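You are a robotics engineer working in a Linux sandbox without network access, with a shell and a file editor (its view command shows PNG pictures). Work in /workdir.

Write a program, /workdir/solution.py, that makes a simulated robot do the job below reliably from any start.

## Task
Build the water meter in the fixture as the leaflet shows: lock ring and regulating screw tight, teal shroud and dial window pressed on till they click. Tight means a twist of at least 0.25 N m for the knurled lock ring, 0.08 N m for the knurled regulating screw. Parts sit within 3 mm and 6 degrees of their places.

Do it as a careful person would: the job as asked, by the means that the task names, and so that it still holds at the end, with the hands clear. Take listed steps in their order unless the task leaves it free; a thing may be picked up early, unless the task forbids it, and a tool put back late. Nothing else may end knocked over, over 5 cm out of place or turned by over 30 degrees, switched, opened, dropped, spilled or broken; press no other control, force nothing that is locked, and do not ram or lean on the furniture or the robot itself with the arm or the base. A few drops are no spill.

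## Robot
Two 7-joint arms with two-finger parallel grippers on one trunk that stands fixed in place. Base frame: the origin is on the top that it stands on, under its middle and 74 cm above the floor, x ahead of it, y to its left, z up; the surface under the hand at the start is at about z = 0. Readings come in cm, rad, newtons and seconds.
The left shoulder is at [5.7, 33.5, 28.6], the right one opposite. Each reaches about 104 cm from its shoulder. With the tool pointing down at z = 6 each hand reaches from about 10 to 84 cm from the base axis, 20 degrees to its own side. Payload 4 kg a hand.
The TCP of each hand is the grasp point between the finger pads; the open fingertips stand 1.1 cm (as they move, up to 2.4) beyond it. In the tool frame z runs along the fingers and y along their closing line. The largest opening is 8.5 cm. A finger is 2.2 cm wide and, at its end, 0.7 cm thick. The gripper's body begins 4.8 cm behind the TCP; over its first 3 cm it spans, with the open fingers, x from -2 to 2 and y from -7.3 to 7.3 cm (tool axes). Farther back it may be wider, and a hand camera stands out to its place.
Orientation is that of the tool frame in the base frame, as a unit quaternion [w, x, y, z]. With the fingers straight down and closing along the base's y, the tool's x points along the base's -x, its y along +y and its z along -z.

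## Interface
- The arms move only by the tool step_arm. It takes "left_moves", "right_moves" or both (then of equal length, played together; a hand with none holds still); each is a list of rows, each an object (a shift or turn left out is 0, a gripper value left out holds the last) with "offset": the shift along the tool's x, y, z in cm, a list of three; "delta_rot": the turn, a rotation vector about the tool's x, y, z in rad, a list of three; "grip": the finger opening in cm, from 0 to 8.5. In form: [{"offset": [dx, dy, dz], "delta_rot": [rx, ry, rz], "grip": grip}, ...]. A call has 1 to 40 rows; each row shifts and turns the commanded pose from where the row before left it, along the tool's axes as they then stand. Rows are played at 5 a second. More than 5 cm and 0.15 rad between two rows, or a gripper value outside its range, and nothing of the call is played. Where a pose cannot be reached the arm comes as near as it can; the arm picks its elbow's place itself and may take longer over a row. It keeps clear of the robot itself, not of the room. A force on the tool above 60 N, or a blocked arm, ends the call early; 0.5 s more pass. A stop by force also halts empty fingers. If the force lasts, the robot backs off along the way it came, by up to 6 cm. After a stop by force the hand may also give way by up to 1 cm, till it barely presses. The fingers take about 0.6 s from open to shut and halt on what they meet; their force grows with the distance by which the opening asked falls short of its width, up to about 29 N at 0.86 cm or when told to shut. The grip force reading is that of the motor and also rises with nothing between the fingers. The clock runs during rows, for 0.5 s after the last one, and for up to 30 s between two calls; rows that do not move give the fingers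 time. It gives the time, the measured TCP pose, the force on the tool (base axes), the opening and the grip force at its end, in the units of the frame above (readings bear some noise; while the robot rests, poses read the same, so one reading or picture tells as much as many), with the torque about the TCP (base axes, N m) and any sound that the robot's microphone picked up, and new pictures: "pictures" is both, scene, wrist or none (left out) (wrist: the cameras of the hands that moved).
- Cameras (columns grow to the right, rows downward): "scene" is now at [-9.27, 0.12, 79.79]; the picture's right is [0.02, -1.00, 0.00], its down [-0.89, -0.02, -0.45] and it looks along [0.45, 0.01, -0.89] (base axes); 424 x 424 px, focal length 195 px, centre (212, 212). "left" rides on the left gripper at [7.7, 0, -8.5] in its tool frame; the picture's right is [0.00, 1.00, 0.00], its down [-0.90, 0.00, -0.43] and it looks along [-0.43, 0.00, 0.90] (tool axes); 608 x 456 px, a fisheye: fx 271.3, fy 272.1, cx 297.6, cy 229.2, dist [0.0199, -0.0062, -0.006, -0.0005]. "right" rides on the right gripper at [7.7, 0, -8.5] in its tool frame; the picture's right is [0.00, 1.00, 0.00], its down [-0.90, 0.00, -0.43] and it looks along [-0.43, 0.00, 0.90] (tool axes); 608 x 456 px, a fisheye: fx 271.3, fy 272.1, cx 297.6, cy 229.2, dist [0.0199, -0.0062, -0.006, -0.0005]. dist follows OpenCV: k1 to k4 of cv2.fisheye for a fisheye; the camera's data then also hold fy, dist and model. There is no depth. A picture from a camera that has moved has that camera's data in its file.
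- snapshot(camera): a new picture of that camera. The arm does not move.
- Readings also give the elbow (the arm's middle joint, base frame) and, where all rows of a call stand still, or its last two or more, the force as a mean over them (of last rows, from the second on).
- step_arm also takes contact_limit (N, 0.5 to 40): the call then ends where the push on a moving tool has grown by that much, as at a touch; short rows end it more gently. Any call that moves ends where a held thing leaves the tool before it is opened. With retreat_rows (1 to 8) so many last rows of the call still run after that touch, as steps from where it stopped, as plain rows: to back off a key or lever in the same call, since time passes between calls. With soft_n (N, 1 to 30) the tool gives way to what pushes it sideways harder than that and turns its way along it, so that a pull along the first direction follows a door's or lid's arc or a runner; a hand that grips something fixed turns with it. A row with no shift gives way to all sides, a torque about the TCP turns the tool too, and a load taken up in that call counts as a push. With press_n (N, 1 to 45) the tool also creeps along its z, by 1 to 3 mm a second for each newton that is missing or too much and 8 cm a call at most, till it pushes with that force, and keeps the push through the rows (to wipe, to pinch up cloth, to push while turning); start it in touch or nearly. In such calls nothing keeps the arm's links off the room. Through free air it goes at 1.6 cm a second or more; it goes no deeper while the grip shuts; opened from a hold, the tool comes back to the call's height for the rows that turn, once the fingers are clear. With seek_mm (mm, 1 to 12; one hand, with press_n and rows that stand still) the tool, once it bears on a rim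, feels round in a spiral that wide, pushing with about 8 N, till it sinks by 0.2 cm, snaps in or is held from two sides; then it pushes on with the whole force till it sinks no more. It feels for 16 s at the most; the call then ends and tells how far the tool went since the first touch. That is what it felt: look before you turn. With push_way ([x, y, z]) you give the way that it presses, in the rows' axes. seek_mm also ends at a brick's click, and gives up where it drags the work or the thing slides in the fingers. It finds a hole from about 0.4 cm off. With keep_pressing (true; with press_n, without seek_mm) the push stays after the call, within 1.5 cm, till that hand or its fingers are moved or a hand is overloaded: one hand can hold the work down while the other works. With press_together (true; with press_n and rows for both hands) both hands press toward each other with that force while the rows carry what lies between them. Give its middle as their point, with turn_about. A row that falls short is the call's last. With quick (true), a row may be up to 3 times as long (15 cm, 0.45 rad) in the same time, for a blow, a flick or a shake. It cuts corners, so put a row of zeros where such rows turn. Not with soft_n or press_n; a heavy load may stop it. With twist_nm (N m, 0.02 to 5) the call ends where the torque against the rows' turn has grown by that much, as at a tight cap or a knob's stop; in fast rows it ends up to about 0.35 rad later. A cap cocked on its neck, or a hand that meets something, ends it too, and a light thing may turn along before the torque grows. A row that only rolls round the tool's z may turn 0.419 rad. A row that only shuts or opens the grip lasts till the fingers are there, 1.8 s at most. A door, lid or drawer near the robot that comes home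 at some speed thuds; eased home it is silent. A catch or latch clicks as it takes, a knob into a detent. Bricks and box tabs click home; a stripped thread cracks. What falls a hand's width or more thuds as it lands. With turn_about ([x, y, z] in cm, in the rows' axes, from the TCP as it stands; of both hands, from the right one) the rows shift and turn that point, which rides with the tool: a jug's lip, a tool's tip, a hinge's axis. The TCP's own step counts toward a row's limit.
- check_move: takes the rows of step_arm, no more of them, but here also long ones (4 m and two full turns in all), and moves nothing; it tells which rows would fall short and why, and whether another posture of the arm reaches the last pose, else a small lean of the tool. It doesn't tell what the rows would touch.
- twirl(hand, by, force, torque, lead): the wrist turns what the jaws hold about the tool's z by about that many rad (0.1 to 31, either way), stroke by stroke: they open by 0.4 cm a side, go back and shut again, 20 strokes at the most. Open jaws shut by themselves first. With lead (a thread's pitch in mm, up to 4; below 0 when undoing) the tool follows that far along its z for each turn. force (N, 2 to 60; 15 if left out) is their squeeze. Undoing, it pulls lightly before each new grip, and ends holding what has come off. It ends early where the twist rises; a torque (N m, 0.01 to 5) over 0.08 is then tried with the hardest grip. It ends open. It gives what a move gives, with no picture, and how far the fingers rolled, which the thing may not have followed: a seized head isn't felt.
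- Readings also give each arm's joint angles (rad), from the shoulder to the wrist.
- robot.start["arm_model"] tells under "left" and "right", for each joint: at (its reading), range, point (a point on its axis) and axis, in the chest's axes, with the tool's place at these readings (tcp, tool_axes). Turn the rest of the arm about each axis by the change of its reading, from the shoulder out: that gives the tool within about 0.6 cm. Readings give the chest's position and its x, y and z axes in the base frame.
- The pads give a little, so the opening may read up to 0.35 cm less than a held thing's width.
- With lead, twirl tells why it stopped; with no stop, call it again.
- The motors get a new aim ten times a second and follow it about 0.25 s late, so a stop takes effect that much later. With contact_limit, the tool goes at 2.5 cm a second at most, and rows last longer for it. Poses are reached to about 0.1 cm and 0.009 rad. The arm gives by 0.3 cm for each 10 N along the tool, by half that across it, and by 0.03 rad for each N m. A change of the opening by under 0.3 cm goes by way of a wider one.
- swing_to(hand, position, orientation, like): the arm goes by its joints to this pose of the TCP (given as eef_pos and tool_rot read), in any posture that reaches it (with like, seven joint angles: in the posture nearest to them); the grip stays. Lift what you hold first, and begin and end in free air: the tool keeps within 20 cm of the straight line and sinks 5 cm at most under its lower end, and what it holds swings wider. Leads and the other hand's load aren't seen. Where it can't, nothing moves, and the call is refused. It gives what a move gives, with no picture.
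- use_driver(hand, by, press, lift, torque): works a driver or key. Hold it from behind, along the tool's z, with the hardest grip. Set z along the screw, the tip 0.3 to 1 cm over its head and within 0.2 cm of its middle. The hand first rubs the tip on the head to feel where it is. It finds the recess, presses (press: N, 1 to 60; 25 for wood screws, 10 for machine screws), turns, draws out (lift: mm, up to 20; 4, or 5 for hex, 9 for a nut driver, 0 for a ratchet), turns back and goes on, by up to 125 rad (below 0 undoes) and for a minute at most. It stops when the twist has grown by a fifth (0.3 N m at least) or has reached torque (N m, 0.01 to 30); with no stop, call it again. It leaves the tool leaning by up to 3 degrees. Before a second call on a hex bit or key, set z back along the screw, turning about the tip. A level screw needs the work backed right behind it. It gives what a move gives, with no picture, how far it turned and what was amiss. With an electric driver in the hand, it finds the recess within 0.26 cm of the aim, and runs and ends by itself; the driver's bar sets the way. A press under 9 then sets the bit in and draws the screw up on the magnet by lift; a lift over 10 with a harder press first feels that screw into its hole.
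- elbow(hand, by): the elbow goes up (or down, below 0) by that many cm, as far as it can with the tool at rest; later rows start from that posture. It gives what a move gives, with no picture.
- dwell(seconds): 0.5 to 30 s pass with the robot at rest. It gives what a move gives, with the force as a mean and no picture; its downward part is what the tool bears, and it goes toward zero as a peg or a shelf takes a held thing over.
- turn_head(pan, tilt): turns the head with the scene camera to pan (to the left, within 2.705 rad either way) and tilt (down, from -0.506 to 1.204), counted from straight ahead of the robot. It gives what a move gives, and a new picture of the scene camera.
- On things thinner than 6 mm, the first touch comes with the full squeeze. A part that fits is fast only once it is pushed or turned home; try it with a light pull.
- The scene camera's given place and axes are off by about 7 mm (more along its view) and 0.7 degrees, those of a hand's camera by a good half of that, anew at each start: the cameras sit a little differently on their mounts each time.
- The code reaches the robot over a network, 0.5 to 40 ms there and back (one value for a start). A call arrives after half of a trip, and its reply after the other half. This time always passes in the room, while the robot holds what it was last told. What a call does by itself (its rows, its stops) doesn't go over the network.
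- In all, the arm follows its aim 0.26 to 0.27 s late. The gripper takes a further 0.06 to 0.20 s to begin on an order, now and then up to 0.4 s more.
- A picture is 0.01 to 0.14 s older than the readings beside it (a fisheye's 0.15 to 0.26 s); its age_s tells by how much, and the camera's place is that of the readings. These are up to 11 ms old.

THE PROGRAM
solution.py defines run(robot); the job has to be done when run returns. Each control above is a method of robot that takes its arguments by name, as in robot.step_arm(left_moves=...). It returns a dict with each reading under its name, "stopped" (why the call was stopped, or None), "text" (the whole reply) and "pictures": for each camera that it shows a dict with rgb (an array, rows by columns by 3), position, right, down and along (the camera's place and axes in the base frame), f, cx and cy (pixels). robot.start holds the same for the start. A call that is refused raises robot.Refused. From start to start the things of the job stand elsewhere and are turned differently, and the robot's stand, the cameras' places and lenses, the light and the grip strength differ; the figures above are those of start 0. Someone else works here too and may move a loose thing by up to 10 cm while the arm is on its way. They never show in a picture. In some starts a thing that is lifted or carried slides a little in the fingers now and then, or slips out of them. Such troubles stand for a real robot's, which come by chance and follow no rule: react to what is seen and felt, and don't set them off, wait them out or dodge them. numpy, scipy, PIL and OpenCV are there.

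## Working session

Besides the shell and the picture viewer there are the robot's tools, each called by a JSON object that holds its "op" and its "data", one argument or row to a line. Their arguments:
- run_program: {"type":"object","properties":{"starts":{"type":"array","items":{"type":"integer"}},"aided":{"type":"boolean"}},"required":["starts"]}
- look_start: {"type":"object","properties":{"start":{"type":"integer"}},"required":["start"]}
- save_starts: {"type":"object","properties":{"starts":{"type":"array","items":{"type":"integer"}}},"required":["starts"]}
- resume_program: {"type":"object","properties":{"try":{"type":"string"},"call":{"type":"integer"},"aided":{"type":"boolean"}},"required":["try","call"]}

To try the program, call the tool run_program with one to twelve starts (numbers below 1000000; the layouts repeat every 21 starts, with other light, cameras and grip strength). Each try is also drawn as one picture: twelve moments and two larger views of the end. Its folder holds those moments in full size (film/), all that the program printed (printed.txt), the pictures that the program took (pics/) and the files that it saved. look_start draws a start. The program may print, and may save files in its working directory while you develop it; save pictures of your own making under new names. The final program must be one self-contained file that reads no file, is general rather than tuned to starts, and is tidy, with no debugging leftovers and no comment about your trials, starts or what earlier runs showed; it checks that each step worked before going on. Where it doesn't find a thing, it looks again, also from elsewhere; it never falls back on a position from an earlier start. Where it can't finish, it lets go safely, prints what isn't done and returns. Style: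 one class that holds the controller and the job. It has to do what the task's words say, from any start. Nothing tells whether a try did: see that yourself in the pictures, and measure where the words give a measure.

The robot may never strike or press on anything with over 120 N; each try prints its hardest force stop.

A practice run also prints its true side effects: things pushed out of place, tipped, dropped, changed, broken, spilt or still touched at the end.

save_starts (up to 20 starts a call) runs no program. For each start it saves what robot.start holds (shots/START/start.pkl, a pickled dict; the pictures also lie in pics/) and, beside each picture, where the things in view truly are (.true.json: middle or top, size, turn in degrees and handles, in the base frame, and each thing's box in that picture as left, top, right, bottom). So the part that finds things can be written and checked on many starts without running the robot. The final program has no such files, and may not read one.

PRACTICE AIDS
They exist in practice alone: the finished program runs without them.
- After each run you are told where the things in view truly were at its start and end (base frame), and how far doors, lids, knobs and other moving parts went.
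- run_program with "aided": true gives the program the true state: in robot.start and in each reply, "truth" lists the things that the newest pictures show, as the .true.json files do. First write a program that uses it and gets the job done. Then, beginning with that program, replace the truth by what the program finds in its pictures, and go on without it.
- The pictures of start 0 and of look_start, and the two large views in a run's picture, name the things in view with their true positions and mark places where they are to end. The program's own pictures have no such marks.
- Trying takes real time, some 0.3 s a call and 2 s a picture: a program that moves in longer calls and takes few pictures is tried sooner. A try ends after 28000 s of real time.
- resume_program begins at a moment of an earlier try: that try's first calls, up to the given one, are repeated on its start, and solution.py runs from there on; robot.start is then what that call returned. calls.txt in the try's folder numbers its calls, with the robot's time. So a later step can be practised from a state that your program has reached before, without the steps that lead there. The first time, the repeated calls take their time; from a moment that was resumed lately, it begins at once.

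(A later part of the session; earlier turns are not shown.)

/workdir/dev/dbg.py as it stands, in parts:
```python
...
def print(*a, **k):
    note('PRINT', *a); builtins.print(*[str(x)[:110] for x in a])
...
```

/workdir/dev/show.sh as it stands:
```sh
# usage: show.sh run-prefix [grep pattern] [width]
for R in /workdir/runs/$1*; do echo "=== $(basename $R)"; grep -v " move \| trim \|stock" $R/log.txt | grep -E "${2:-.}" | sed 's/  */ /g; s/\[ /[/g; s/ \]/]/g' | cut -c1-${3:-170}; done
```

{"op": "run_program", "data": {
  "starts": [92,93,94,95,96,97,98,99,100,101,102,103],
  "aided": true
}}

```text
start 92: the program ran to its end; ended at 1206 s after 641 calls; force stops 0; side effects: none; picture: runs/043_start92/film.png
truly, at the start (base frame, cm): brass meter body middle [13.5, 15.3, 1.8], turned -65.0 degrees; blue strainer ring middle [35.5, 22.8, 0.9], turned -62.0 degrees; black measuring chamber middle [22.1, 32.2, 0.9], turned -125.0 degrees; white impeller middle [29.9, 36.4, 1.4], turned -53.0 degrees; orange chamber cover middle [37.8, 10.5, 0.7], turned -67.0 degrees; red seal ring middle [39.1, 36.0, 0.6], turned -74.0 degrees; brass sealing plate middle [22.2, -11.8, 0.7], turned -76.0 degrees; steel shield ring middle [20.9, -20.3, 0.5], turned -109.0 degrees; dial register middle [42.4, -3.4, 1.6], turned -113.0 degrees; knurled lock ring middle [26.1, -29.2, 1.1], turned -119.0 degrees; teal shroud middle [34.8, -15.6, 1.4], turned -72.0 degrees; white dial window middle [43.6, -14.4, 0.7], turned -99.0 degrees; knurled regulating screw middle [42.0, -24.0, 1.8], turned -90.0 degrees; leaflet middle [61.6, 11.4, 13.3], turned -89.0 degrees
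truly, at the end (base frame, cm): brass meter body middle [27.5, 5.1, 2.8], turned -89.0 degrees; dial register middle [27.6, 5.1, 6.8], turned -88.0 degrees; knurled lock ring middle [27.5, 5.1, 5.0], turned -116.0 degrees; teal shroud middle [27.5, 5.1, 7.5], turned -36.0 degrees; white dial window middle [27.5, 5.1, 9.2], turned -70.0 degrees; knurled regulating screw middle [27.5, 11.2, 4.6], turned 109.0 degrees
The meter is built.
built 13 time 1205.8 real 1573 cpu 137

start 93: the program ran to its end; ended at 1479 s after 803 calls; force stops 0; side effects: none; picture: runs/043_start93/film.png
truly, at the start (base frame, cm): brass meter body middle [12.0, 14.0, 1.8], turned -121.0 degrees; blue strainer ring middle [34.5, 15.6, 0.9], turned -78.0 degrees; black measuring chamber middle [29.6, 23.1, 0.9], turned -104.0 degrees; white impeller middle [26.9, 33.2, 1.4], turned -122.0 degrees; orange chamber cover middle [30.1, 8.9, 0.7], turned -76.0 degrees; red seal ring middle [36.1, 30.8, 1.0], turned -76.0 degrees; brass sealing plate middle [11.6, -14.5, 0.7], turned -84.0 degrees; steel shield ring middle [20.5, -22.5, 0.5], turned -87.0 degrees; dial register middle [34.3, -5.3, 1.6], turned -112.0 degrees; knurled lock ring middle [21.8, -37.5, 1.1], turned -112.0 degrees; teal shroud middle [30.8, -25.5, 1.4], turned -101.0 degrees; white dial window middle [35.9, -16.6, 0.7], turned -107.0 degrees; knurled regulating screw middle [37.0, -29.0, 1.8], turned -90.0 degrees; leaflet middle [53.9, 0.0, 13.3], turned -82.0 degrees
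truly, at the end (base frame, cm): brass meter body middle [22.5, 0.0, 2.8], turned -90.0 degrees; dial register middle [22.5, 0.1, 6.8], turned -88.0 degrees; knurled lock ring middle [22.5, 0.0, 5.0], turned -125.0 degrees; teal shroud middle [22.5, 0.0, 7.5], turned -101.0 degrees; white dial window middle [22.5, 0.0, 9.2], turned -71.0 degrees; knurled regulating screw middle [22.5, 6.1, 4.6], turned 113.0 degrees
Trying again: the right hand did not get where it should (stopped in row 9 (right hand): the held thing left t
The meter is built.
built 13 time 1479.1 real 1791 cpu 177

start 94: the program ran to its end; ended at 1158 s after 615 calls; force stops 0; side effects: none; picture: runs/043_start94/film.png
truly, at the start (base frame, cm): brass meter body middle [19.0, 24.3, 1.8], turned -73.0 degrees; blue strainer ring middle [30.4, 14.9, 0.9], turned -91.0 degrees; black measuring chamber middle [36.5, 13.4, 0.9], turned -91.0 degrees; white impeller middle [30.0, 30.9, 1.4], turned -77.0 degrees; orange chamber cover middle [29.8, 22.7, 0.7], turned -104.0 degrees; red seal ring middle [37.9, 31.4, 0.8], turned -90.0 degrees; brass sealing plate middle [33.4, -5.2, 0.7], turned -120.0 degrees; steel shield ring middle [17.3, -22.2, 0.5], turned -60.0 degrees; dial register middle [26.0, -15.2, 1.6], turned -85.0 degrees; knurled lock ring middle [23.7, -33.8, 1.1], turned -90.0 degrees; teal shroud middle [27.7, -23.5, 1.4], turned -77.0 degrees; white dial window middle [34.7, -15.1, 0.7], turned -89.0 degrees; knurled regulating screw middle [37.0, -29.0, 1.8], turned -90.0 degrees; leaflet middle [52.6, -0.2, 13.3], turned -90.0 degrees
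truly, at the end (base frame, cm): brass meter body middle [22.5, 0.1, 2.8], turned -89.0 degrees; dial register middle [22.5, 0.2, 6.8], turned -91.0 degrees; knurled lock ring middle [22.5, 0.1, 5.0], turned -98.0 degrees; teal shroud middle [22.5, 0.1, 7.5], turned -67.0 degrees; white dial window middle [22.5, 0.1, 9.2], turned -57.0 degrees; knurled regulating screw middle [22.4, 6.2, 4.6], turned 116.0 degrees
The meter is built.
built 13 time 1158.1 real 1518 cpu 131

start 95: the program ran to its end; ended at 1208 s after 641 calls; force stops 0; side effects: none; picture: runs/043_start95/film.png
truly, at the start (base frame, cm): brass meter body middle [11.6, 16.7, 1.8], turned -94.0 degrees; blue strainer ring middle [33.3, 13.3, 0.9], turned -70.0 degrees; black measuring chamber middle [21.1, 24.5, 0.9], turned -112.0 degrees; white impeller middle [27.5, 28.2, 1.4], turned -63.0 degrees; orange chamber cover middle [40.4, 19.7, 0.7], turned -73.0 degrees; red seal ring middle [36.6, 28.0, 1.0], turned -89.0 degrees; brass sealing plate middle [12.3, -5.2, 0.7], turned -101.0 degrees; steel shield ring middle [20.1, -16.2, 0.5], turned -93.0 degrees; dial register middle [28.2, -14.5, 1.6], turned -87.0 degrees; knurled lock ring middle [18.2, -35.6, 1.1], turned -117.0 degrees; teal shroud middle [29.4, -27.2, 1.4], turned -89.0 degrees; white dial window middle [36.4, -11.9, 0.7], turned -77.0 degrees; knurled regulating screw middle [37.0, -29.0, 1.8], turned -90.0 degrees; leaflet middle [55.9, -1.3, 13.3], turned -85.0 degrees
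truly, at the end (base frame, cm): brass meter body middle [22.5, 0.1, 2.8], turned -90.0 degrees; dial register middle [22.5, 0.1, 6.8], turned -92.0 degrees; knurled lock ring middle [22.5, 0.1, 5.0], turned -97.0 degrees; teal shroud middle [22.5, 0.1, 7.5], turned -80.0 degrees; white dial window middle [22.5, 0.1, 9.2], turned -47.0 degrees; knurled regulating screw middle [22.5, 6.2, 4.6], turned 113.0 degrees
The meter is built.
built 13 time 1208.3 real 1586 cpu 133

start 96: the program ran to its end; ended at 1454 s after 823 calls; force stops 0; side effects: none; picture: runs/043_start96/film.png
truly, at the start (base frame, cm): brass meter body middle [23.4, 28.6, 1.8], turned -79.0 degrees; blue strainer ring middle [43.0, 18.4, 0.9], turned -68.0 degrees; black measuring chamber middle [34.2, 28.9, 0.9], turned -116.0 degrees; white impeller middle [35.9, 36.5, 1.4], turned -103.0 degrees; orange chamber cover middle [41.2, 25.9, 0.7], turned -103.0 degrees; red seal ring middle [42.8, 38.2, 0.6], turned -110.0 degrees; brass sealing plate middle [19.3, -11.0, 0.7], turned -92.0 degrees; steel shield ring middle [26.5, -14.6, 0.5], turned -78.0 degrees; dial register middle [37.2, -4.8, 1.6], turned -100.0 degrees; knurled lock ring middle [14.8, -26.5, 1.1], turned -102.0 degrees; teal shroud middle [34.9, -16.4, 1.4], turned -90.0 degrees; white dial window middle [48.9, -12.8, 0.7], turned -72.0 degrees; knurled regulating screw middle [42.0, -24.0, 1.8], turned -90.0 degrees; leaflet middle [61.2, 14.5, 13.3], turned -86.0 degrees
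truly, at the end (base frame, cm): brass meter body middle [27.5, 4.9, 2.8], turned -89.0 degrees; dial register middle [27.5, 5.0, 6.8], turned -91.0 degrees; knurled lock ring middle [27.5, 4.9, 5.0], turned -161.0 degrees; teal shroud middle [27.5, 4.9, 7.5], turned -60.0 degrees; white dial window middle [27.5, 4.9, 9.2], turned -43.0 degrees; knurled regulating screw middle [27.4, 11.0, 4.6], turned 80.0 degrees
Trying again: the body does not go in.
Trying again: the fingers did not get the cover.
Trying again: the left hand did not get where it should (stopped in row 4 (left hand): the held thing left the
The meter is built.
built 13 time 1454.2 real 1758 cpu 167

start 97: the program ran to its end; ended at 1267 s after 697 calls; force stops 0; side effects: none; picture: runs/043_start97/film.png
truly, at the start (base frame, cm): brass meter body middle [27.1, -21.0, 1.8], turned -38.0 degrees; blue strainer ring middle [35.7, -8.8, 0.9], turned -21.0 degrees; black measuring chamber middle [25.0, 0.9, 0.9], turned -2.0 degrees; white impeller middle [23.4, -8.7, 1.4], turned 21.0 degrees; orange chamber cover middle [41.6, 3.6, 0.7], turned -16.0 degrees; red seal ring middle [17.3, 4.4, 0.6], turned 6.0 degrees; brass sealing plate middle [58.1, -17.4, 0.7], turned 4.0 degrees; steel shield ring middle [75.8, -9.1, 0.5], turned 1.0 degrees; dial register middle [66.4, -1.9, 1.6], turned 9.0 degrees; knurled lock ring middle [76.4, -21.2, 1.1], turned -15.0 degrees; teal shroud middle [66.3, -10.6, 1.4], turned 10.0 degrees; white dial window middle [58.6, 4.5, 0.7], turned -10.0 degrees; knurled regulating screw middle [79.0, 7.0, 1.8], turned 0.0 degrees; leaflet middle [53.5, 21.6, 13.3], turned 0.0 degrees
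truly, at the end (base frame, cm): brass meter body middle [50.1, -7.5, 2.8], turned 1.0 degrees; dial register middle [50.1, -7.5, 6.8], turned 2.0 degrees; knurled lock ring middle [50.1, -7.5, 5.0], turned -23.0 degrees; teal shroud middle [50.1, -7.5, 7.5], turned 20.0 degrees; white dial window middle [50.1, -7.5, 9.2], turned -8.0 degrees; knurled regulating screw middle [44.0, -7.6, 4.6], turned -155.0 degrees; leaflet middle [53.5, 21.6, 13.3], turned 0.0 degrees
The meter is built.
built 13 time 1267.3 real 1582 cpu 133

start 98: the program ran to its end; ended at 1487 s after 790 calls; force stops 0; side effects: none; picture: runs/043_start98/film.png
truly, at the start (base frame, cm): brass meter body middle [38.9, -20.4, 1.8], turned -39.0 degrees; blue strainer ring middle [35.7, -4.1, 0.9], turned 11.0 degrees; black measuring chamber middle [23.2, -9.6, 0.9], turned -24.0 degrees; white impeller middle [18.0, -0.2, 1.4], turned -11.0 degrees; orange chamber cover middle [35.4, 8.1, 0.7], turned 7.0 degrees; red seal ring middle [19.6, 7.5, 1.0], turned -28.0 degrees; brass sealing plate middle [62.2, -18.5, 0.7], turned 22.0 degrees; steel shield ring middle [75.0, -11.8, 0.5], turned -13.0 degrees; dial register middle [66.6, -9.9, 1.6], turned -28.0 degrees; knurled lock ring middle [84.5, -14.2, 1.1], turned 17.0 degrees; teal shroud middle [72.0, -1.3, 1.4], turned -8.0 degrees; white dial window middle [65.2, 6.8, 0.7], turned 1.0 degrees; knurled regulating screw middle [79.0, 7.0, 1.8], turned 0.0 degrees; leaflet middle [56.8, 21.9, 13.3], turned 1.0 degrees
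truly, at the end (base frame, cm): brass meter body middle [50.0, -7.5, 2.8], turned 1.0 degrees; dial register middle [50.0, -7.5, 6.8], turned 1.0 degrees; knurled lock ring middle [50.0, -7.5, 5.0], turned 9.0 degrees; teal shroud middle [50.0, -7.5, 7.5], turned 0.0 degrees; white dial window middle [50.0, -7.5, 9.2], turned -7.0 degrees; knurled regulating screw middle [43.9, -7.6, 4.6], turned -168.0 degrees; leaflet middle [56.8, 21.9, 13.3], turned 1.0 degrees
The meter is built.
built 13 time 1487.3 real 1796 cpu 190

start 99: the program ran to its end; ended at 1171 s after 623 calls; force stops 0; side effects: none; picture: runs/043_start99/film.png
truly, at the start (base frame, cm): brass meter body middle [22.8, 28.5, 1.8], turned -66.0 degrees; blue strainer ring middle [43.3, 17.5, 0.9], turned -120.0 degrees; black measuring chamber middle [35.4, 27.5, 0.9], turned -76.0 degrees; white impeller middle [32.3, 33.5, 1.4], turned -92.0 degrees; orange chamber cover middle [42.5, 10.4, 0.7], turned -112.0 degrees; red seal ring middle [41.6, 38.3, 0.6], turned -97.0 degrees; brass sealing plate middle [16.2, -11.4, 0.7], turned -78.0 degrees; steel shield ring middle [23.9, -14.5, 0.5], turned -108.0 degrees; dial register middle [41.3, -6.4, 1.6], turned -73.0 degrees; knurled lock ring middle [20.1, -28.5, 1.1], turned -103.0 degrees; teal shroud middle [32.9, -19.5, 1.4], turned -89.0 degrees; white dial window middle [43.0, -14.2, 0.7], turned -89.0 degrees; knurled regulating screw middle [42.0, -24.0, 1.8], turned -90.0 degrees; leaflet middle [59.0, 6.1, 13.3], turned -89.0 degrees
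truly, at the end (base frame, cm): brass meter body middle [27.5, 5.0, 2.8], turned -90.0 degrees; dial register middle [27.5, 5.1, 6.8], turned -92.0 degrees; knurled lock ring middle [27.5, 5.0, 5.0], turned -96.0 degrees; teal shroud middle [27.5, 5.0, 7.5], turned -78.0 degrees; white dial window middle [27.5, 5.0, 9.2], turned -59.0 degrees; knurled regulating screw middle [27.5, 11.1, 4.6], turned 101.0 degrees
The meter is built.
built 13 time 1171.0 real 1533 cpu 133

start 100: the program ran to its end; ended at 1278 s after 682 calls; force stops 0; side effects: none; picture: runs/043_start100/film.png
truly, at the start (base frame, cm): brass meter body middle [24.2, -16.7, 1.8], turned 16.0 degrees; blue strainer ring middle [31.5, 2.4, 0.9], turned -26.0 degrees; black measuring chamber middle [27.5, -7.4, 0.9], turned 19.0 degrees; white impeller middle [20.6, -0.6, 1.4], turned 17.0 degrees; orange chamber cover middle [42.9, 5.6, 0.7], turned -9.0 degrees; red seal ring middle [24.7, 10.2, 0.6], turned -14.0 degrees; brass sealing plate middle [66.7, -18.7, 0.7], turned -13.0 degrees; steel shield ring middle [75.2, -17.0, 0.5], turned -17.0 degrees; dial register middle [53.0, 8.0, 1.6], turned 40.0 degrees; knurled lock ring middle [83.2, -17.8, 1.1], turned -4.0 degrees; teal shroud middle [66.2, -2.7, 1.4], turned 9.0 degrees; white dial window middle [67.0, 8.7, 0.7], turned 27.0 degrees; knurled regulating screw middle [79.0, 7.0, 1.8], turned 0.0 degrees; leaflet middle [58.2, 24.2, 13.3], turned 1.0 degrees
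truly, at the end (base frame, cm): brass meter body middle [50.0, -7.5, 2.8], turned 1.0 degrees; dial register middle [50.0, -7.5, 6.8], turned 1.0 degrees; knurled lock ring middle [50.0, -7.5, 5.0], turned 13.0 degrees; teal shroud middle [50.0, -7.5, 7.5], turned -1.0 degrees; white dial window middle [50.0, -7.5, 9.2], turned -2.0 degrees; knurled regulating screw middle [43.9, -7.6, 4.6], turned -151.0 degrees; leaflet middle [58.2, 24.2, 13.3], turned 1.0 degrees
The meter is built.
built 13 time 1278.1 real 1610 cpu 132

start 101: the program ran to its end; ended at 1255 s after 651 calls; force stops 0; side effects: none; picture: runs/043_start101/film.png
truly, at the start (base frame, cm): brass meter body middle [25.8, -20.7, 1.8], turned 22.0 degrees; blue strainer ring middle [37.1, -1.9, 0.9], turned -28.0 degrees; black measuring chamber middle [36.7, -10.7, 0.9], turned 10.0 degrees; white impeller middle [14.5, -4.4, 1.4], turned 12.0 degrees; orange chamber cover middle [36.3, 7.4, 0.7], turned 5.0 degrees; red seal ring middle [24.7, 10.8, 0.6], turned -9.0 degrees; brass sealing plate middle [60.4, -19.6, 0.7], turned 10.0 degrees; steel shield ring middle [66.2, -10.7, 0.5], turned 11.0 degrees; dial register middle [60.5, 5.5, 1.6], turned -29.0 degrees; knurled lock ring middle [81.8, -20.8, 1.1], turned 6.0 degrees; teal shroud middle [74.0, -7.1, 1.4], turned 5.0 degrees; white dial window middle [69.2, 7.4, 0.7], turned -2.0 degrees; knurled regulating screw middle [79.0, 7.0, 1.8], turned 0.0 degrees; leaflet middle [57.1, 23.8, 13.3], turned -5.0 degrees
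truly, at the end (base frame, cm): brass meter body middle [50.1, -7.5, 2.8], turned 0.0 degrees; dial register middle [50.1, -7.5, 6.8], turned -2.0 degrees; knurled lock ring middle [50.1, -7.5, 5.0], turned -1.0 degrees; teal shroud middle [50.1, -7.5, 7.5], turned 4.0 degrees; white dial window middle [50.1, -7.5, 9.2], turned -32.0 degrees; knurled regulating screw middle [44.0, -7.5, 4.6], turned -158.0 degrees; leaflet middle [57.1, 23.8, 13.3], turned -5.0 degrees
The meter is built.
built 13 time 1254.9 real 1614 cpu 134

start 102: the program ran to its end; ended at 1422 s after 821 calls; force stops 0; side effects: none; picture: runs/043_start102/film.png
truly, at the start (base frame, cm): brass meter body middle [14.5, 18.0, 1.8], turned -61.0 degrees; blue strainer ring middle [38.4, -2.6, 0.9], turned -112.0 degrees; black measuring chamber middle [33.9, 17.9, 0.9], turned -107.0 degrees; white impeller middle [29.1, 24.1, 1.4], turned -125.0 degrees; orange chamber cover middle [42.4, 15.4, 0.7], turned -95.0 degrees; red seal ring middle [42.1, 25.6, 1.0], turned -83.0 degrees; brass sealing plate middle [11.3, -13.7, 0.7], turned -74.0 degrees; steel shield ring middle [26.0, -20.4, 0.5], turned -66.0 degrees; dial register middle [36.7, -16.1, 1.6], turned -110.0 degrees; knurled lock ring middle [16.8, -37.7, 1.1], turned -109.0 degrees; teal shroud middle [36.6, -24.7, 1.4], turned -91.0 degrees; white dial window middle [47.6, -21.9, 0.7], turned -103.0 degrees; knurled regulating screw middle [42.0, -34.0, 1.8], turned -90.0 degrees; leaflet middle [57.4, 4.6, 13.3], turned -91.0 degrees
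truly, at the end (base frame, cm): brass meter body middle [27.5, -5.0, 2.8], turned -89.0 degrees; brass sealing plate middle [27.5, -5.1, 4.3], turned -15.0 degrees; steel shield ring middle [27.4, -5.0, 4.5], turned -44.0 degrees; dial register middle [27.5, -5.0, 6.8], turned -88.0 degrees; knurled lock ring middle [27.5, -5.0, 5.0], turned -55.0 degrees; teal shroud middle [27.5, -5.0, 7.5], turned -51.0 degrees; white dial window middle [27.5, -5.0, 9.2], turned -122.0 degrees; knurled regulating screw middle [27.4, 1.1, 4.6], turned 117.0 degrees
Trying again: the fingers did not get the chamber.
Trying again: the plate does not go in.
The meter is built.
built 13 time 1422.2 real 1790 cpu 145

start 103: the program ran to its end; ended at 1301 s after 686 calls; force stops 0; side effects: none; picture: runs/043_start103/film.png
truly, at the start (base frame, cm): brass meter body middle [24.7, -18.8, 1.8], turned -5.0 degrees; blue strainer ring middle [34.8, 6.2, 0.9], turned -3.0 degrees; black measuring chamber middle [27.3, -4.9, 0.9], turned -3.0 degrees; white impeller middle [16.6, -5.0, 1.4], turned -8.0 degrees; orange chamber cover middle [43.6, 4.3, 0.7], turned 29.0 degrees; red seal ring middle [25.1, 5.2, 0.6], turned 31.0 degrees; brass sealing plate middle [65.6, -16.6, 0.7], turned 6.0 degrees; steel shield ring middle [73.5, -14.9, 0.5], turned 5.0 degrees; dial register middle [54.8, 2.6, 1.6], turned 3.0 degrees; knurled lock ring middle [87.3, -11.9, 1.1], turned 26.0 degrees; teal shroud middle [71.1, -5.0, 1.4], turned 8.0 degrees; white dial window middle [64.6, 5.6, 0.7], turned -5.0 degrees; knurled regulating screw middle [79.0, 7.0, 1.8], turned 0.0 degrees; leaflet middle [58.0, 22.6, 13.3], turned 0.0 degrees
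truly, at the end (base frame, cm): brass meter body middle [49.9, -7.5, 2.8], turned 1.0 degrees; dial register middle [49.9, -7.5, 6.8], turned -1.0 degrees; knurled lock ring middle [49.9, -7.5, 5.0], turned 41.0 degrees; teal shroud middle [49.9, -7.5, 7.5], turned 18.0 degrees; white dial window middle [49.9, -7.5, 9.2], turned -15.0 degrees; knurled regulating screw middle [43.8, -7.6, 4.6], turned 158.0 degrees; leaflet middle [58.0, 22.6, 13.3], turned 0.0 degrees
Trying again: the strainer slipped out of the fingers.
The meter is built.
built 13 time 1300.5 real 1632 cpu 137
```

```bash
cd /workdir; ls runs | tail -13; sh dev/show.sh 043 "PRINT|BADFIT|pop|Traceback|salvage|shoved|refasten|hunch|put down" 200
```

```text
042_start90
043_start100
043_start101
043_start102
043_start103
043_start92
043_start93
043_start94
043_start95
043_start96
043_start97
043_start98
043_start99
=== 043_start100
[572 #367] put down lock [73.13 -23.38 0.] [0.03 0.06 0.11] 0.313 [0.25 0.07 -0.97]
[941 #560] put down screw [70.13 3.62 0.] [-0.05 0.1 0.03] 0.189 [0.25 -0.07 -0.97]
PRINT The meter is built.
PRINT built 13 time 1278.1 real 1610 cpu 132
=== 043_start101
[562 #357] put down lock [73.13 -20.39 0.] [0.08 0.01 0.08] 0.145 [0.13 0.04 -0.99]
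[760 #435] put down shroud [67.13 -2.39 0.] [0.05 -0.02 0.05] 0.113 [0.12 0.07 -0.99]
[927 #536] put down screw [67.13 0.61 0.] [-0.01 -0.01 0.03] 0.204 [0.25 -0.07 -0.97]
PRINT The meter is built.
PRINT built 13 time 1254.9 real 1614 cpu 134
=== 043_start102
PRINT Trying again: the fingers did not get the chamber.
[280 #168] upright hunch chamber 0.584 [35.3 18.78 0.]
PRINT Trying again: the plate does not go in.
[588 #387] put down plate [38.61 6.14 0.] [-0.1 -0.05 0.08] 0.085 [0. 0. -1.]
[602 #399] upright hunch plate 0.856 [38.46 6.16 0.]
[769 #538] put down lock [35.61 9.14 0.] [-0.03 -0.02 0.08] 0.057 [-0.04 0.14 -0.99]
PRINT The meter is built.
PRINT built 13 time 1422.2 real 1790 cpu 145
=== 043_start103
PRINT Trying again: the strainer slipped out of the fingers.
[262 #142] upright hunch strainer 0 None
[608 #388] put down lock [73.12 -23.4 0.] [-0.13 -0.1 0.05] 0.091 [0.42 0.11 -0.9]
[961 #561] put down screw [70.12 6.6 0.] [0.09 -0.06 0.03] 0.084 [0.18 -0.18 -0.97]
PRINT The meter is built.
PRINT built 13 time 1300.5 real 1632 cpu 137
=== 043_start92
[337 #201] put down impeller [41.63 25.12 0.] [0.06 -0.12 0.02] 0.163 [-0.13 0.06 -0.99]
PRINT The meter is built.
PRINT built 13 time 1205.8 real 1573 cpu 137
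=== 043_start93
[516 #298] shoved seal [21.49 1.21 6.93] [0.69 0.4 0.] [22.13 1.54 6.83]
[658 #399] put down lock [36.63 5.13 0.] [0.02 -0.03 0.08] 0.303 [0.1 -0.1 -0.99]
[875 #491] salvage register 0.016 left [22.65 0.49 8.12] [0. 0. -1.] 5.059 808
[889 #501] put down register [33.63 2.13 0.] [-0.09 0.06 0.1] 0.092 [0. -0. -1.]
PRINT Trying again: the right hand did not get where it should (stopped in row 9 (right hand): the held thing left the tool; the commanded pose is now the measured one).
[1057 #608] upright hunch window 0.857 [32.65 -12.6 0.]
PRINT The meter is built.
PRINT built 13 time 1479.1 real 1791 cpu 177
=== 043_start94
PRINT The meter is built.
PRINT built 13 time 1158.1 real 1518 cpu 131
=== 043_start95
[560 #350] put down lock [33.64 -0.87 0.] [-0.01 -0.02 0.06] 0.335 [0.07 -0.25 -0.97]
PRINT The meter is built.
PRINT built 13 time 1208.3 real 1586 cpu 133
=== 043_start96
PRINT Trying again: the body does not go in.
[232 #138] put down body [11.62 10.13 0.] [-0.12 -0. 0.61] 0.405 [-0. 0. -1.]
[245 #150] upright hunch body 0.852 [11.45 10.33 0.]
PRINT Trying again: the fingers did not get the cover.
[530 #328] upright hunch cover 0.877 [33.26 27.71 0.]
PRINT Trying again: the left hand did not get where it should (stopped in row 4 (left hand): the held thing left the tool; the commanded pose is now the measured one).
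[723 #473] upright hunch shield 0.832 [26.31 -14.65 0.]
[803 #532] put down lock [14.62 -1.87 0.] [0.13 0.02 0.07] 0.25 [-0.07 0.12 -0.99]
PRINT The meter is built.
PRINT built 13 time 1454.2 real 1758 cpu 167
=== 043_start97
[533 #343] put down shield [67.13 -20.41 0.] [0.04 -0.04 0.03] 0.035 [0.12 0.07 -0.99]
[925 #561] put down screw [67.13 3.59 0.] [0.04 0.03 0.04] 0.036 [0.25 -0.07 -0.97]
PRINT The meter is built.
PRINT built 13 time 1267.3 real 1582 cpu 133
=== 043_start98
[303 #161] shoved strainer [50.9 -8.73 7.7] [-0.8 0. 0.] [49.99 -8.63 7.54]
[351 #182] shoved strainer [50.8 -8.85 7.52] [-0.8 0. 0.] [50.09 -8.82 7.4]
[426 #219] shoved strainer [51.48 -8.02 7.6] [0.69 0.4 0.] [52.16 -7.66 7.]
[710 #416] put down shield [73.11 -17.38 0.] [0.11 0.1 0.04] 0.204 [0.13 0.04 -0.99]
[778 #471] put down lock [73.11 -20.38 0.] [0.03 -0.06 0.05] 0.044 [0.35 0.09 -0.93]
[979 #555] put down shroud [70.11 -17.38 0.] [0.02 0.03 0.07] 0.095 [0.12 0.07 -0.99]
[1155 #668] put down screw [64.11 0.62 0.] [0.01 -0.06 0.1] 0.192 [0.25 -0.07 -0.97]
PRINT The meter is built.
PRINT built 13 time 1487.3 real 1796 cpu 190
=== 043_start99
PRINT The meter is built.
PRINT built 13 time 1171.0 real 1533 cpu 133
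```

```bash
cd /workdir; sh dev/show.sh 043 "TRUTH" 100 | python -c "
import sys,re
for l in sys.stdin:
    if l.startswith('==='): print(); print(l.strip(), end=': '); continue
    m = re.match(r'TRUTH (\w+) \[(.*?)\] \[(.*?), (.*?)\] (\S+) (\S+)', l)
    x,y = map(float, m[2].split()); print(f'{m[1][:4]} {(x*x+y*y)**.5:.2f} {m[3]} {m[5]};', end=' ')
"; echo; sh dev/show.sh 043 "twirl.*(torque|stopped)" 150
```

```text
=== 043_start100: body 0.09 1.0 0; stra 0.01 1.5 0; cham 0.09 1.5 0; impe 0.01 1.8 0; cove 0.19 3.0 0; seal 0.11 3.4 0; plat 0.14 3.7 0; shie 0.11 4.0 0; lock 0.11 4.0 0; regi 0.09 5.2 0; shro 0.11 6.1 0; wind 0.11 8.5 0; scre 6.11 3.7 0; 
=== 043_start101: body 0.10 1.0 0; stra 0.10 1.5 0; cham 0.10 1.5 0; impe 0.10 1.8 0; cove 0.22 3.0 0; seal 0.13 3.4 0; plat 0.20 3.7 0; shie 0.20 4.0 0; lock 0.10 4.0 0; regi 0.20 5.2 0; shro 0.10 6.1 0; wind 0.10 8.5 0; scre 6.00 3.7 0; 
=== 043_start102: body 0.08 1.0 0; stra 0.08 1.5 0; cham 0.18 1.5 0; impe 0.11 1.8 0; cove 0.25 3.0 0; seal 0.08 3.4 0; plat 0.02 3.7 0; shie 0.12 4.0 0; lock 0.12 4.0 0; regi 0.15 5.2 0; shro 0.12 6.1 0; wind 0.12 8.5 0; scre 6.08 3.7 0; 
=== 043_start103: body 0.10 1.0 0; stra 0.22 1.5 0; cham 0.12 1.5 0; impe 0.10 1.8 0; cove 0.22 3.0 0; seal 0.02 3.4 0; plat 0.08 3.7 0; shie 0.10 4.0 0; lock 0.02 4.0 0; regi 0.10 5.2 0; shro 0.02 6.1 0; wind 0.02 8.5 0; scre 6.20 3.7 0; 
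=== 043_start92: body 0.01 1.0 0; stra 0.01 1.5 0; cham 0.01 1.5 0; impe 0.01 1.8 0; cove 0.13 3.0 0; seal 0.10 3.4 0; plat 0.10 3.7 0; shie 0.10 4.0 0; lock 0.11 4.0 0; regi 0.01 5.2 0; shro 0.11 6.1 0; wind 0.11 8.5 0; scre 6.21 3.7 0; 
=== 043_start93: body 0.13 1.0 0; stra 0.09 1.5 0; cham 0.19 1.5 0; impe 0.10 1.8 0; cove 0.13 3.0 0; seal 0.10 3.4 0; plat 0.09 3.7 0; shie 0.01 4.0 0; lock 0.09 4.0 0; regi 0.01 5.2 0; shro 0.09 6.1 0; wind 0.09 8.5 0; scre 6.09 3.7 0; 
=== 043_start94: body 0.00 1.0 0; stra 0.00 1.5 0; cham 0.10 1.5 0; impe 0.10 1.8 0; cove 0.14 3.0 0; seal 0.10 3.4 0; plat 0.14 3.7 0; shie 0.14 4.0 0; lock 0.10 4.0 0; regi 0.00 5.2 0; shro 0.10 6.1 0; wind 0.10 8.5 0; scre 6.20 3.7 0; 
=== 043_start95: body 0.10 1.0 0; stra 0.13 1.5 0; cham 0.10 1.5 0; impe 0.11 1.8 0; cove 0.01 3.0 0; seal 0.01 3.4 0; plat 0.19 3.7 0; shie 0.01 4.0 0; lock 0.10 4.0 0; regi 0.15 5.2 0; shro 0.10 6.1 0; wind 0.10 8.5 0; scre 6.20 3.7 0; 
=== 043_start96: body 0.10 1.0 0; stra 0.10 1.5 0; cham 0.10 1.5 0; impe 0.15 1.8 0; cove 0.11 3.0 0; seal 0.10 3.4 0; plat 0.15 3.7 0; shie 0.15 4.0 0; lock 0.11 4.0 0; regi 0.21 5.2 0; shro 0.11 6.1 0; wind 0.11 8.5 0; scre 5.99 3.7 0; 
=== 043_start97: body 0.03 1.0 0; stra 0.13 1.5 0; cham 0.11 1.5 0; impe 0.11 1.8 0; cove 0.17 3.0 0; seal 0.13 3.4 0; plat 0.09 3.7 0; shie 0.03 4.0 0; lock 0.09 4.0 0; regi 0.07 5.2 0; shro 0.09 6.1 0; wind 0.09 8.5 0; scre 6.01 3.7 0; 
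=== 043_start98: body 0.02 1.0 0; stra 0.02 1.5 0; cham 0.12 1.5 0; impe 0.16 1.8 0; cove 0.12 3.0 0; seal 0.02 3.4 0; plat 0.12 3.7 0; shie 0.16 4.0 0; lock 0.02 4.0 0; regi 0.10 5.2 0; shro 0.02 6.1 0; wind 0.02 8.5 0; scre 6.08 3.7 0; 
=== 043_start99: body 0.09 1.0 0; stra 0.09 1.5 0; cham 0.11 1.5 0; impe 0.22 1.8 0; cove 0.09 3.0 0; seal 0.09 3.4 0; plat 0.13 3.7 0; shie 0.01 4.0 0; lock 0.09 4.0 0; regi 0.19 5.2 0; shro 0.09 6.1 0; wind 0.09 8.5 0; scre 6.09 3.7 0; 
=== 043_start100
[692 #393] twirl lock 1 [-0.05 0.04 -0.33] the twist at the wrist rose to the torque asked for
[1238 #665] twirl screw 24 [-0.09 0.08 -0.24] the twist at the wrist rose to the torque asked for
=== 043_start101
[678 #380] twirl lock 1 [0. 0.06 -0.2] the twist at the wrist rose to the torque asked for
[1216 #634] twirl screw 24 [-0.09 0.09 -0.31] the twist at the wrist rose to the torque asked for
=== 043_start102
[910 #567] twirl lock 1 [0.06 -0.13 -0.24] the twist at the wrist rose to the torque asked for
[1401 #806] twirl screw 24 [0.12 0.03 -0.34] the twist at the wrist rose to the torque asked for
=== 043_start103
[728 #415] twirl lock 1 [-0.13 -0.12 -0.38] the twist at the wrist rose to the torque asked for
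[1260 #669] twirl screw 24 [-0.03 0.06 -0.41] the twist at the wrist rose to the torque asked for
=== 043_start92
[693 #384] twirl lock 1 [0.01 0.2 -0.33] the twist at the wrist rose to the torque asked for
[1182 #626] twirl screw 24 [0.13 -0.06 -0.29] the twist at the wrist rose to the torque asked for
=== 043_start93
[785 #428] twirl lock 1 [0.04 0.02 -0.32] the twist at the wrist rose to the torque asked for
[1456 #788] twirl screw 24 [0.04 0.02 -0.15] the twist at the wrist rose to the torque asked for
=== 043_start94
[668 #375] twirl lock 1 [-0.06 0.15 -0.41] the twist at the wrist rose to the torque asked for
[1136 #600] twirl screw 23 [0.06 -0.15 -0.22] the twist at the wrist rose to the torque asked for
=== 043_start95
[688 #380] twirl lock 1 [-0.04 -0.03 -0.49] the twist at the wrist rose to the torque asked for
[1186 #626] twirl screw 24 [0.09 0.03 -0.3] the twist at the wrist rose to the torque asked for
=== 043_start96
[932 #561] twirl lock 1 [0. -0.13 -0.37] the twist at the wrist rose to the torque asked for
[1430 #808] twirl screw 24 [0.11 0.01 -0.41] the twist at the wrist rose to the torque asked for
=== 043_start97
[697 #406] twirl lock 1 [0.02 -0.02 -0.45] the twist at the wrist rose to the torque asked for
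[1228 #680] twirl screw 24 [-0.05 0.09 -0.32] the twist at the wrist rose to the torque asked for
=== 043_start98
[896 #497] twirl lock 1 [-0.12 0.02 -0.21] the twist at the wrist rose to the torque asked for
[1448 #773] twirl screw 24 [-0.03 0.11 -0.32] the twist at the wrist rose to the torque asked for
=== 043_start99
[661 #373] twirl lock 1 [-0.01 -0.03 -0.36] the twist at the wrist rose to the torque asked for
[1148 #608] twirl screw 24 [0.11 0.05 -0.33] the twist at the wrist rose to the torque asked for
```

```bash
cd /workdir; sec() { sed -n "/CHECKPOINT $2/,/TRUTH $2/p" runs/043_start$1/log.txt | grep -v " move \| trim " | sed 's/  */ /g; s/\[ /[/g; s/ \]/]/g' | cut -c1-190; echo; }; sec 93 seal; sec 93 register; sec 98 strainer; sec 96 body; sec 102 plate; sec 103 strainer
```

```text
CHECKPOINT seal 241
[417 #249] spot seal [np.float32(1.0), np.float32(1.0)] [36.13 30.78 0.92] 1.0 0.3
[417 #249] stand seal 0.544 [36.98 29.13 0.] 1.856
[430 #258] gripped seal 5.16 5.2 19.6 [-0.01 -0.02 0.08]
[431 #260] held seal 0.944 [-0.12 0.14 0.]
[438 #264] hold seal -0.11 1.0 0.944 5.16
[442 #267] lowered seal [0.05 -0.02 0.1] [-0.7, 1.4, 1.0] 5.16
[454 #279] fit seal [22.56 0.01 3.34] off seat [0.05 -0.11 -0.06] tilt 0.433 share 0.582 look 0.97 colour 0.418 merit 79.442
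 truth True err [-0.04 0.01 -0.11] tilt 0 yaw -135.0 
[477 #285] pressed seal 0.315 []
[486 #293] fit seal [22.58 0.03 3.31] off seat [0.08 -0.09 -0.09] tilt 0.356 share 0.559 look 0.999 colour 0.434 merit 76.198
 truth True err [-0.02 0.03 -0.14] tilt 0 yaw -135.0 
[516 #298] shoved seal [21.49 1.21 6.93] [0.69 0.4 0.] [22.13 1.54 6.83]
[536 #314] fit seal [22.6 0.02 3.25] off seat [0.1 -0.09 -0.15] tilt 0.268 share 0.577 look 0.881 colour 0.384 merit 68.717
 truth True err [0. 0.02 -0.2] tilt 0 yaw -135.0 
[536 #314] host body [-0. 0.09 1.] 0.679 [-0.07 -0.31 0.26] 13.027
TRUTH seal [0.1 -0.01] [3.4, 3.7] 0 -135.0

CHECKPOINT register 438
[808 #442] spot register [np.float32(0.78), np.float32(0.78)] [34.32 -5.27 0.] 0.769 0.3
[815 #447] gripped register 5.05 5.1 33.7 [0.02 0.02 0.06]
[816 #449] held register 0.84 [0.05 0.02 0.]
[820 #453] hold register 0.054 0.782 0.84 5.05
[826 #458] lowered register [-0.05 0.01 0.59] [-0.6, 0.4, -0.7] 5.05
[829 #461] hold register 0.068 0.77 0.84 5.05
[832 #463] lowered register [-0.02 -0.08 0.65] [0.1, 1.4, 0.0] 5.05
[835 #466] hold register 0.06 0.755 0.84 5.05
[840 #471] lowered register [0.08 0.08 0.6] [-0.3, 0.2, -0.7] 5.05
[843 #474] hold register 0.06 0.752 0.84 5.05
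[848 #477] lowered register [0.13 0.05 -0.02] [-0.4, 0.1, 0.3] 4.99
[861 #489] fit register [22.6 0.1 5.23] off seat [0.15 -0. 0.03] tilt 0.132 share 0.865 look 1.086 colour 0.788 merit 107.872
 truth True err [-0. -0.01 0.03] tilt 0 yaw -81.0 
[861 #489] host lock [-0.01 0.11 4.] 0.429 [0.15 -0. 0.03] 0.0
[861 #489] dial 8.285
[875 #491] salvage register 0.016 left [22.65 0.49 8.12] [0. 0. -1.] 5.059 808
[882 #496] gripped register 4.97 5.059 33.5 [-0.06 -0. 0.08]
[889 #501] put down register [33.63 2.13 0.] [-0.09 0.06 0.1] 0.092 [0. -0. -1.]
[908 #517] fit register [33.48 2.21 0.] off seat [11.03 2.11 -5.2] tilt 0.0 share 0.905 look 1.453 colour 0.694 merit 128.916
 truth True err [-0.02 0.01 -0.] tilt 0 yaw -84.0 
[916 #521] spot register [np.float32(0.78), np.float32(0.78)] [33.48 2.25 0.] 0.787 0.3
[924 #527] gripped register 4.99 5.1 33.3 [0.03 -0.01 0.01]
[926 #529] held register 0.889 [0.04 0.04 0.]
[930 #533] hold register 0.443 0.808 0.889 4.99
[935 #535] lowered register [0.13 -0.01 -0.02] [1.0, -0.5, 0.7] 4.99
[947 #547] fit register [22.55 0.02 5.24] off seat [0.1 -0.08 0.04] tilt 0.11 share 0.865 look 1.087 colour 0.789 merit 108.662
 truth True err [0.04 0.02 0.04] tilt 0 yaw -90.0 
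[947 #547] host lock [-0.07 0.1 4.] 0.456 [0.1 -0.08 0.04] 0.0
[947 #547] dial -1.715
TRUTH register [-0. -0.01] [5.2, 8.4] 0 -90.0

CHECKPOINT strainer 108
[208 #112] spot strainer [np.float32(0.81), np.float32(0.81)] [35.73 -4.06 0.] 0.813 0.3
[217 #119] gripped strainer 4.33 4.4 40.3 [0.02 0.02 -0.01]
[218 #121] held strainer 0.678 [0.01 0.01 0.]
[223 #125] hold strainer -0.041 0.678 0.678 4.33
[228 #128] lowered strainer [0.03 0.02 0.13] [-0.3, -0.2, -0.6] 4.33
[240 #140] fit strainer [50.16 -7.62 2.8] off seat [0.11 -0.14 1.3] tilt 15.094 share 0.812 look 1.444 colour 0.773 merit 160.084
 truth True err [0.02 -0.03 0.07] tilt 15 yaw 10.0 
[263 #147] pressed strainer 1.029 []
[271 #155] fit strainer [50.17 -7.67 2.92] off seat [0.12 -0.18 1.42] tilt 21.287 share 0.685 look 1.428 colour 0.825 merit 121.242
 truth True err [-0.03 -0.01 0.06] tilt 22 yaw 10.0 
[303 #161] shoved strainer [50.9 -8.73 7.7] [-0.8 0. 0.] [49.99 -8.63 7.54]
[322 #177] fit strainer [50.16 -7.64 2.79] off seat [0.11 -0.15 1.29] tilt 19.379 share 0.832 look 1.349 colour 0.654 merit 155.918
 truth True err [0. 0.02 0.04] tilt 20 yaw 9.0 
[351 #182] shoved strainer [50.8 -8.85 7.52] [-0.8 0. 0.] [50.09 -8.82 7.4]
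[370 #198] fit strainer [50.19 -7.55 2.7] off seat [0.14 -0.07 1.2] tilt 16.448 share 0.842 look 1.346 colour 0.626 merit 143.724
 truth True err [-0.01 0.01 -0.03] tilt 16 yaw 7.0 
[391 #206] pressed strainer 1.159 []
[398 #214] fit strainer [50.26 -7.53 2.83] off seat [0.21 -0.05 1.33] tilt 20.796 share 0.713 look 1.4 colour 0.789 merit 125.895
 truth True err [0.07 0.01 0.07] tilt 21 yaw 6.0 
[426 #219] shoved strainer [51.48 -8.02 7.6] [0.69 0.4 0.] [52.16 -7.66 7.]
[446 #235] fit strainer [50. -7.53 1.52] off seat [-0.05 -0.04 0.02] tilt 0.092 share 0.772 look 1.148 colour 0.426 merit 141.667
 truth True err [0. -0.03 0.02] tilt 0 yaw 0.0 
[446 #235] host body [0.04 0.07 1.] 0.749 [-0.05 -0.04 0.02] 0.092
TRUTH strainer [0.02 0.] [1.5, 3.3] 0 0.0

CHECKPOINT body 68
[141 #72] boss ends [0.28, 0.71]
[141 #72] spot body [np.float32(0.71), np.float32(0.71)] [23.43 28.55 0.] 0.798 0.3
[153 #82] gripped body 6.06 6.05 36.9 [-0.02 0.04 0.06]
[154 #84] held body 0.706 [0.02 0. 0.]
[160 #88] hold body 0.084 0.616 0.706 6.02
[168 #92] lowered body [0.1 0.1 1.25] [0.5, -0.5, -4.1] 6.02
[171 #95] hold body -0.006 0.643 0.706 6.02
[179 #100] lowered body [0.16 -0.06 1.37] [1.2, 0.4, -3.5] 6.02
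[182 #103] hold body -0.013 0.635 0.706 6.02
[189 #108] lowered body [0.09 0.13 1.05] [0.2, -0.2, -3.7] 6.02
[192 #111] hold body -0.026 0.598 0.706 6.02
[200 #116] lowered body [0.15 -0.03 1.25] [-0.1, 0.3, -2.9] 6.02
[203 #119] hold body -0.037 0.59 0.706 6.02
[208 #121] lowered body [-0.01 -0.04 1.26] [2.5, 0.4, -3.9] 6.02
[211 #124] hold body 0.041 0.644 0.706 6.02
[218 #128] lowered body [0.02 -0.18 0.95] [-0.3, 0.1, -4.0] 6.02
[222 #131] hold body 0.044 0.668 0.706 6.02
[225 #133] lowered body [-0.1 0.11 1.97] [0.8, -0.5, -1.0] 6.02
PRINT Trying again: the body does not go in.
[232 #138] put down body [11.62 10.13 0.] [-0.12 -0. 0.61] 0.405 [-0. 0. -1.]
[245 #150] upright hunch body 0.852 [11.45 10.33 0.]
[262 #162] fit body [11.37 10.33 0.] off seat [-16.13 5.32 -1.] tilt 0.0 share 0.638 look 1.093 colour 0.793 merit 235.075
 truth True err [-0.03 0.03 0.] tilt 0 yaw -80.0 
[291 #166] boss ends [0.24, 0.73]
[291 #166] spot body [np.float32(0.7), np.float32(0.7)] [11.4 10.33 0.] 0.745 0.3
[302 #176] gripped body 6.1 6.05 37.5 [-0.01 -0. 0.13]
[303 #178] held body 0.714 [0.02 -0.02 0.]
[309 #182] hold body -0.016 0.654 0.714 6.1
[319 #185] lowered body [-0.07 -0.07 0.] [-0.1, -0.4, -3.1] 6.1
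[332 #197] fit body [27.47 5.1 1.04] off seat [-0.02 0.09 0.04] tilt 1.81 share 0.508 look 0.947 colour 0.799 merit 151.925
 truth True err [0.07 0.04 0.04] tilt 0 yaw -90.0 
[332 #197] host body [-0.04 -0.03 1.] 0.683 [-0.02 0.09 0.04] 1.81
[361 #205] boss [0.01 0.04 1.] 0.596
TRUTH body [-0.1 -0.01] [1.0, 4.6] 0 -90.0

CHECKPOINT plate 321
[517 #325] spot plate [np.float32(0.86), np.float32(0.86)] [11.35 -13.72 0.] 0.757 0.3
[525 #331] gripped plate 2.74 2.75 25.6 [-0.01 -0.05 0.08]
[526 #333] held plate 0.681 [0. -0.01 0.]
[531 #337] hold plate -0.033 0.509 0.681 2.74
[536 #340] lowered plate [0.01 0.06 0.72] [-0.7, -0.2, 0.1] 2.74
[538 #343] hold plate -0.03 0.513 0.681 2.74
[542 #346] lowered plate [0.07 -0.11 0.61] [0.4, -0.5, 0.1] 2.74
[545 #349] hold plate 0.008 0.398 0.681 2.74
[548 #351] lowered plate [-0.02 0.06 0.65] [0.8, 0.6, 0.3] 2.74
[551 #354] hold plate 0.021 0.456 0.681 2.74
[557 #359] lowered plate [0.08 0.06 0.67] [-0.2, -0.8, 0.8] 2.74
[559 #362] hold plate -0.007 0.398 0.681 2.74
[564 #366] lowered plate [-0.04 0.05 0.69] [0.3, 0.4, -0.4] 2.74
[566 #369] hold plate -0.124 0.459 0.681 2.74
[572 #374] lowered plate [0.02 -0.15 0.53] [0.2, -0.7, -0.5] 2.74
[575 #377] hold plate -0.112 0.436 0.681 2.74
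[580 #382] lowered plate [-0.1 0.12 0.88] [-0.1, -0.5, -0.4] 2.74
PRINT Trying again: the plate does not go in.
[588 #387] put down plate [38.61 6.14 0.] [-0.1 -0.05 0.08] 0.085 [0. 0. -1.]
[602 #399] upright hunch plate 0.856 [38.46 6.16 0.]
[618 #411] fit plate [38.5 6.08 0.06] off seat [10.99 10.97 -3.64] tilt 2.153 share 0.791 look 1.432 colour 0.941 merit 138.784
 truth True err [-0.02 -0.03 0.01] tilt 0 yaw -42.0 
[624 #415] spot plate [np.float32(0.87), np.float32(0.87)] [38.61 6.1 0.] 0.76 0.3
[635 #425] gripped plate 2.73 2.75 25.9 [0.05 -0.04 -0.06]
[636 #427] held plate 0.685 [0.07 -0.07 0.]
[641 #431] hold plate -0.034 0.545 0.685 2.73
[647 #436] lowered plate [0.04 0.08 0.75] [0.8, -0.2, -0.5] 2.73
[649 #439] hold plate -0.029 0.636 0.685 2.73
[653 #442] lowered plate [-0.09 -0.01 0.75] [0.5, -0.1, 0.0] 2.73
[656 #445] hold plate -0.016 0.627 0.685 2.73
[660 #448] lowered plate [0.02 0.08 0.76] [0.0, -0.1, 0.4] 2.73
[662 #451] hold plate -0.017 0.582 0.685 2.73
[666 #455] lowered plate [0.1 0. 0.72] [-0.2, -0.2, -0.4] 2.73
[669 #458] hold plate -0.001 0.582 0.685 2.73
[674 #463] lowered plate [-0.03 0.06 0.74] [-0.7, 0.5, 0.9] 2.73
[677 #466] hold plate -0.009 0.55 0.685 2.73
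[683 #470] lowered plate [0.07 -0.1 -0.01] [-0.1, 1.0, 0.4] 2.72
[696 #482] fit plate [27.53 -4.98 3.73] off seat [0.02 -0.08 0.03] tilt 0.751 share 0.602 look 0.693 colour 0.949 merit 54.086
 truth True err [0.03 0.02 -0.02] tilt 0 yaw -15.0 
[696 #482] host body [0.03 0.03 1.] 0.516 [0.02 -0.08 0.03] 0.751
TRUTH plate [0.01 -0.02] [3.7, 5.0] 0 -15.0

CHECKPOINT strainer 109
[223 #113] spot strainer [np.float32(0.81), np.float32(0.81)] [34.8 6.28 0.] 0.85 0.3
[233 #121] gripped strainer 4.37 4.4 28.6 [-0. -0.03 0.12]
[234 #123] held strainer 0.7 [-0.01 -0.01 0.]
[239 #127] hold strainer -0.023 0.706 0.7 4.37
[243 #129] lowered strainer [-0.01 0.02 0.97] [3.2, 0.9, 1.1] 0.03
PRINT Trying again: the strainer slipped out of the fingers.
[262 #142] upright hunch strainer 0 None
[278 #154] fit strainer [50.16 -7.59 1.46] off seat [0.05 -0.06 -0.04] tilt 0.109 share 0.76 look 1.181 colour 0.499 merit 137.659
 truth True err [-0.04 0.01 -0.04] tilt 0 yaw 1.0 
[278 #154] host body [0.14 -0.01 1.] 0.655 [0.05 -0.06 -0.04] 0.109
TRUTH strainer [0.2 -0.08] [1.5, 3.3] 0 1.0
```

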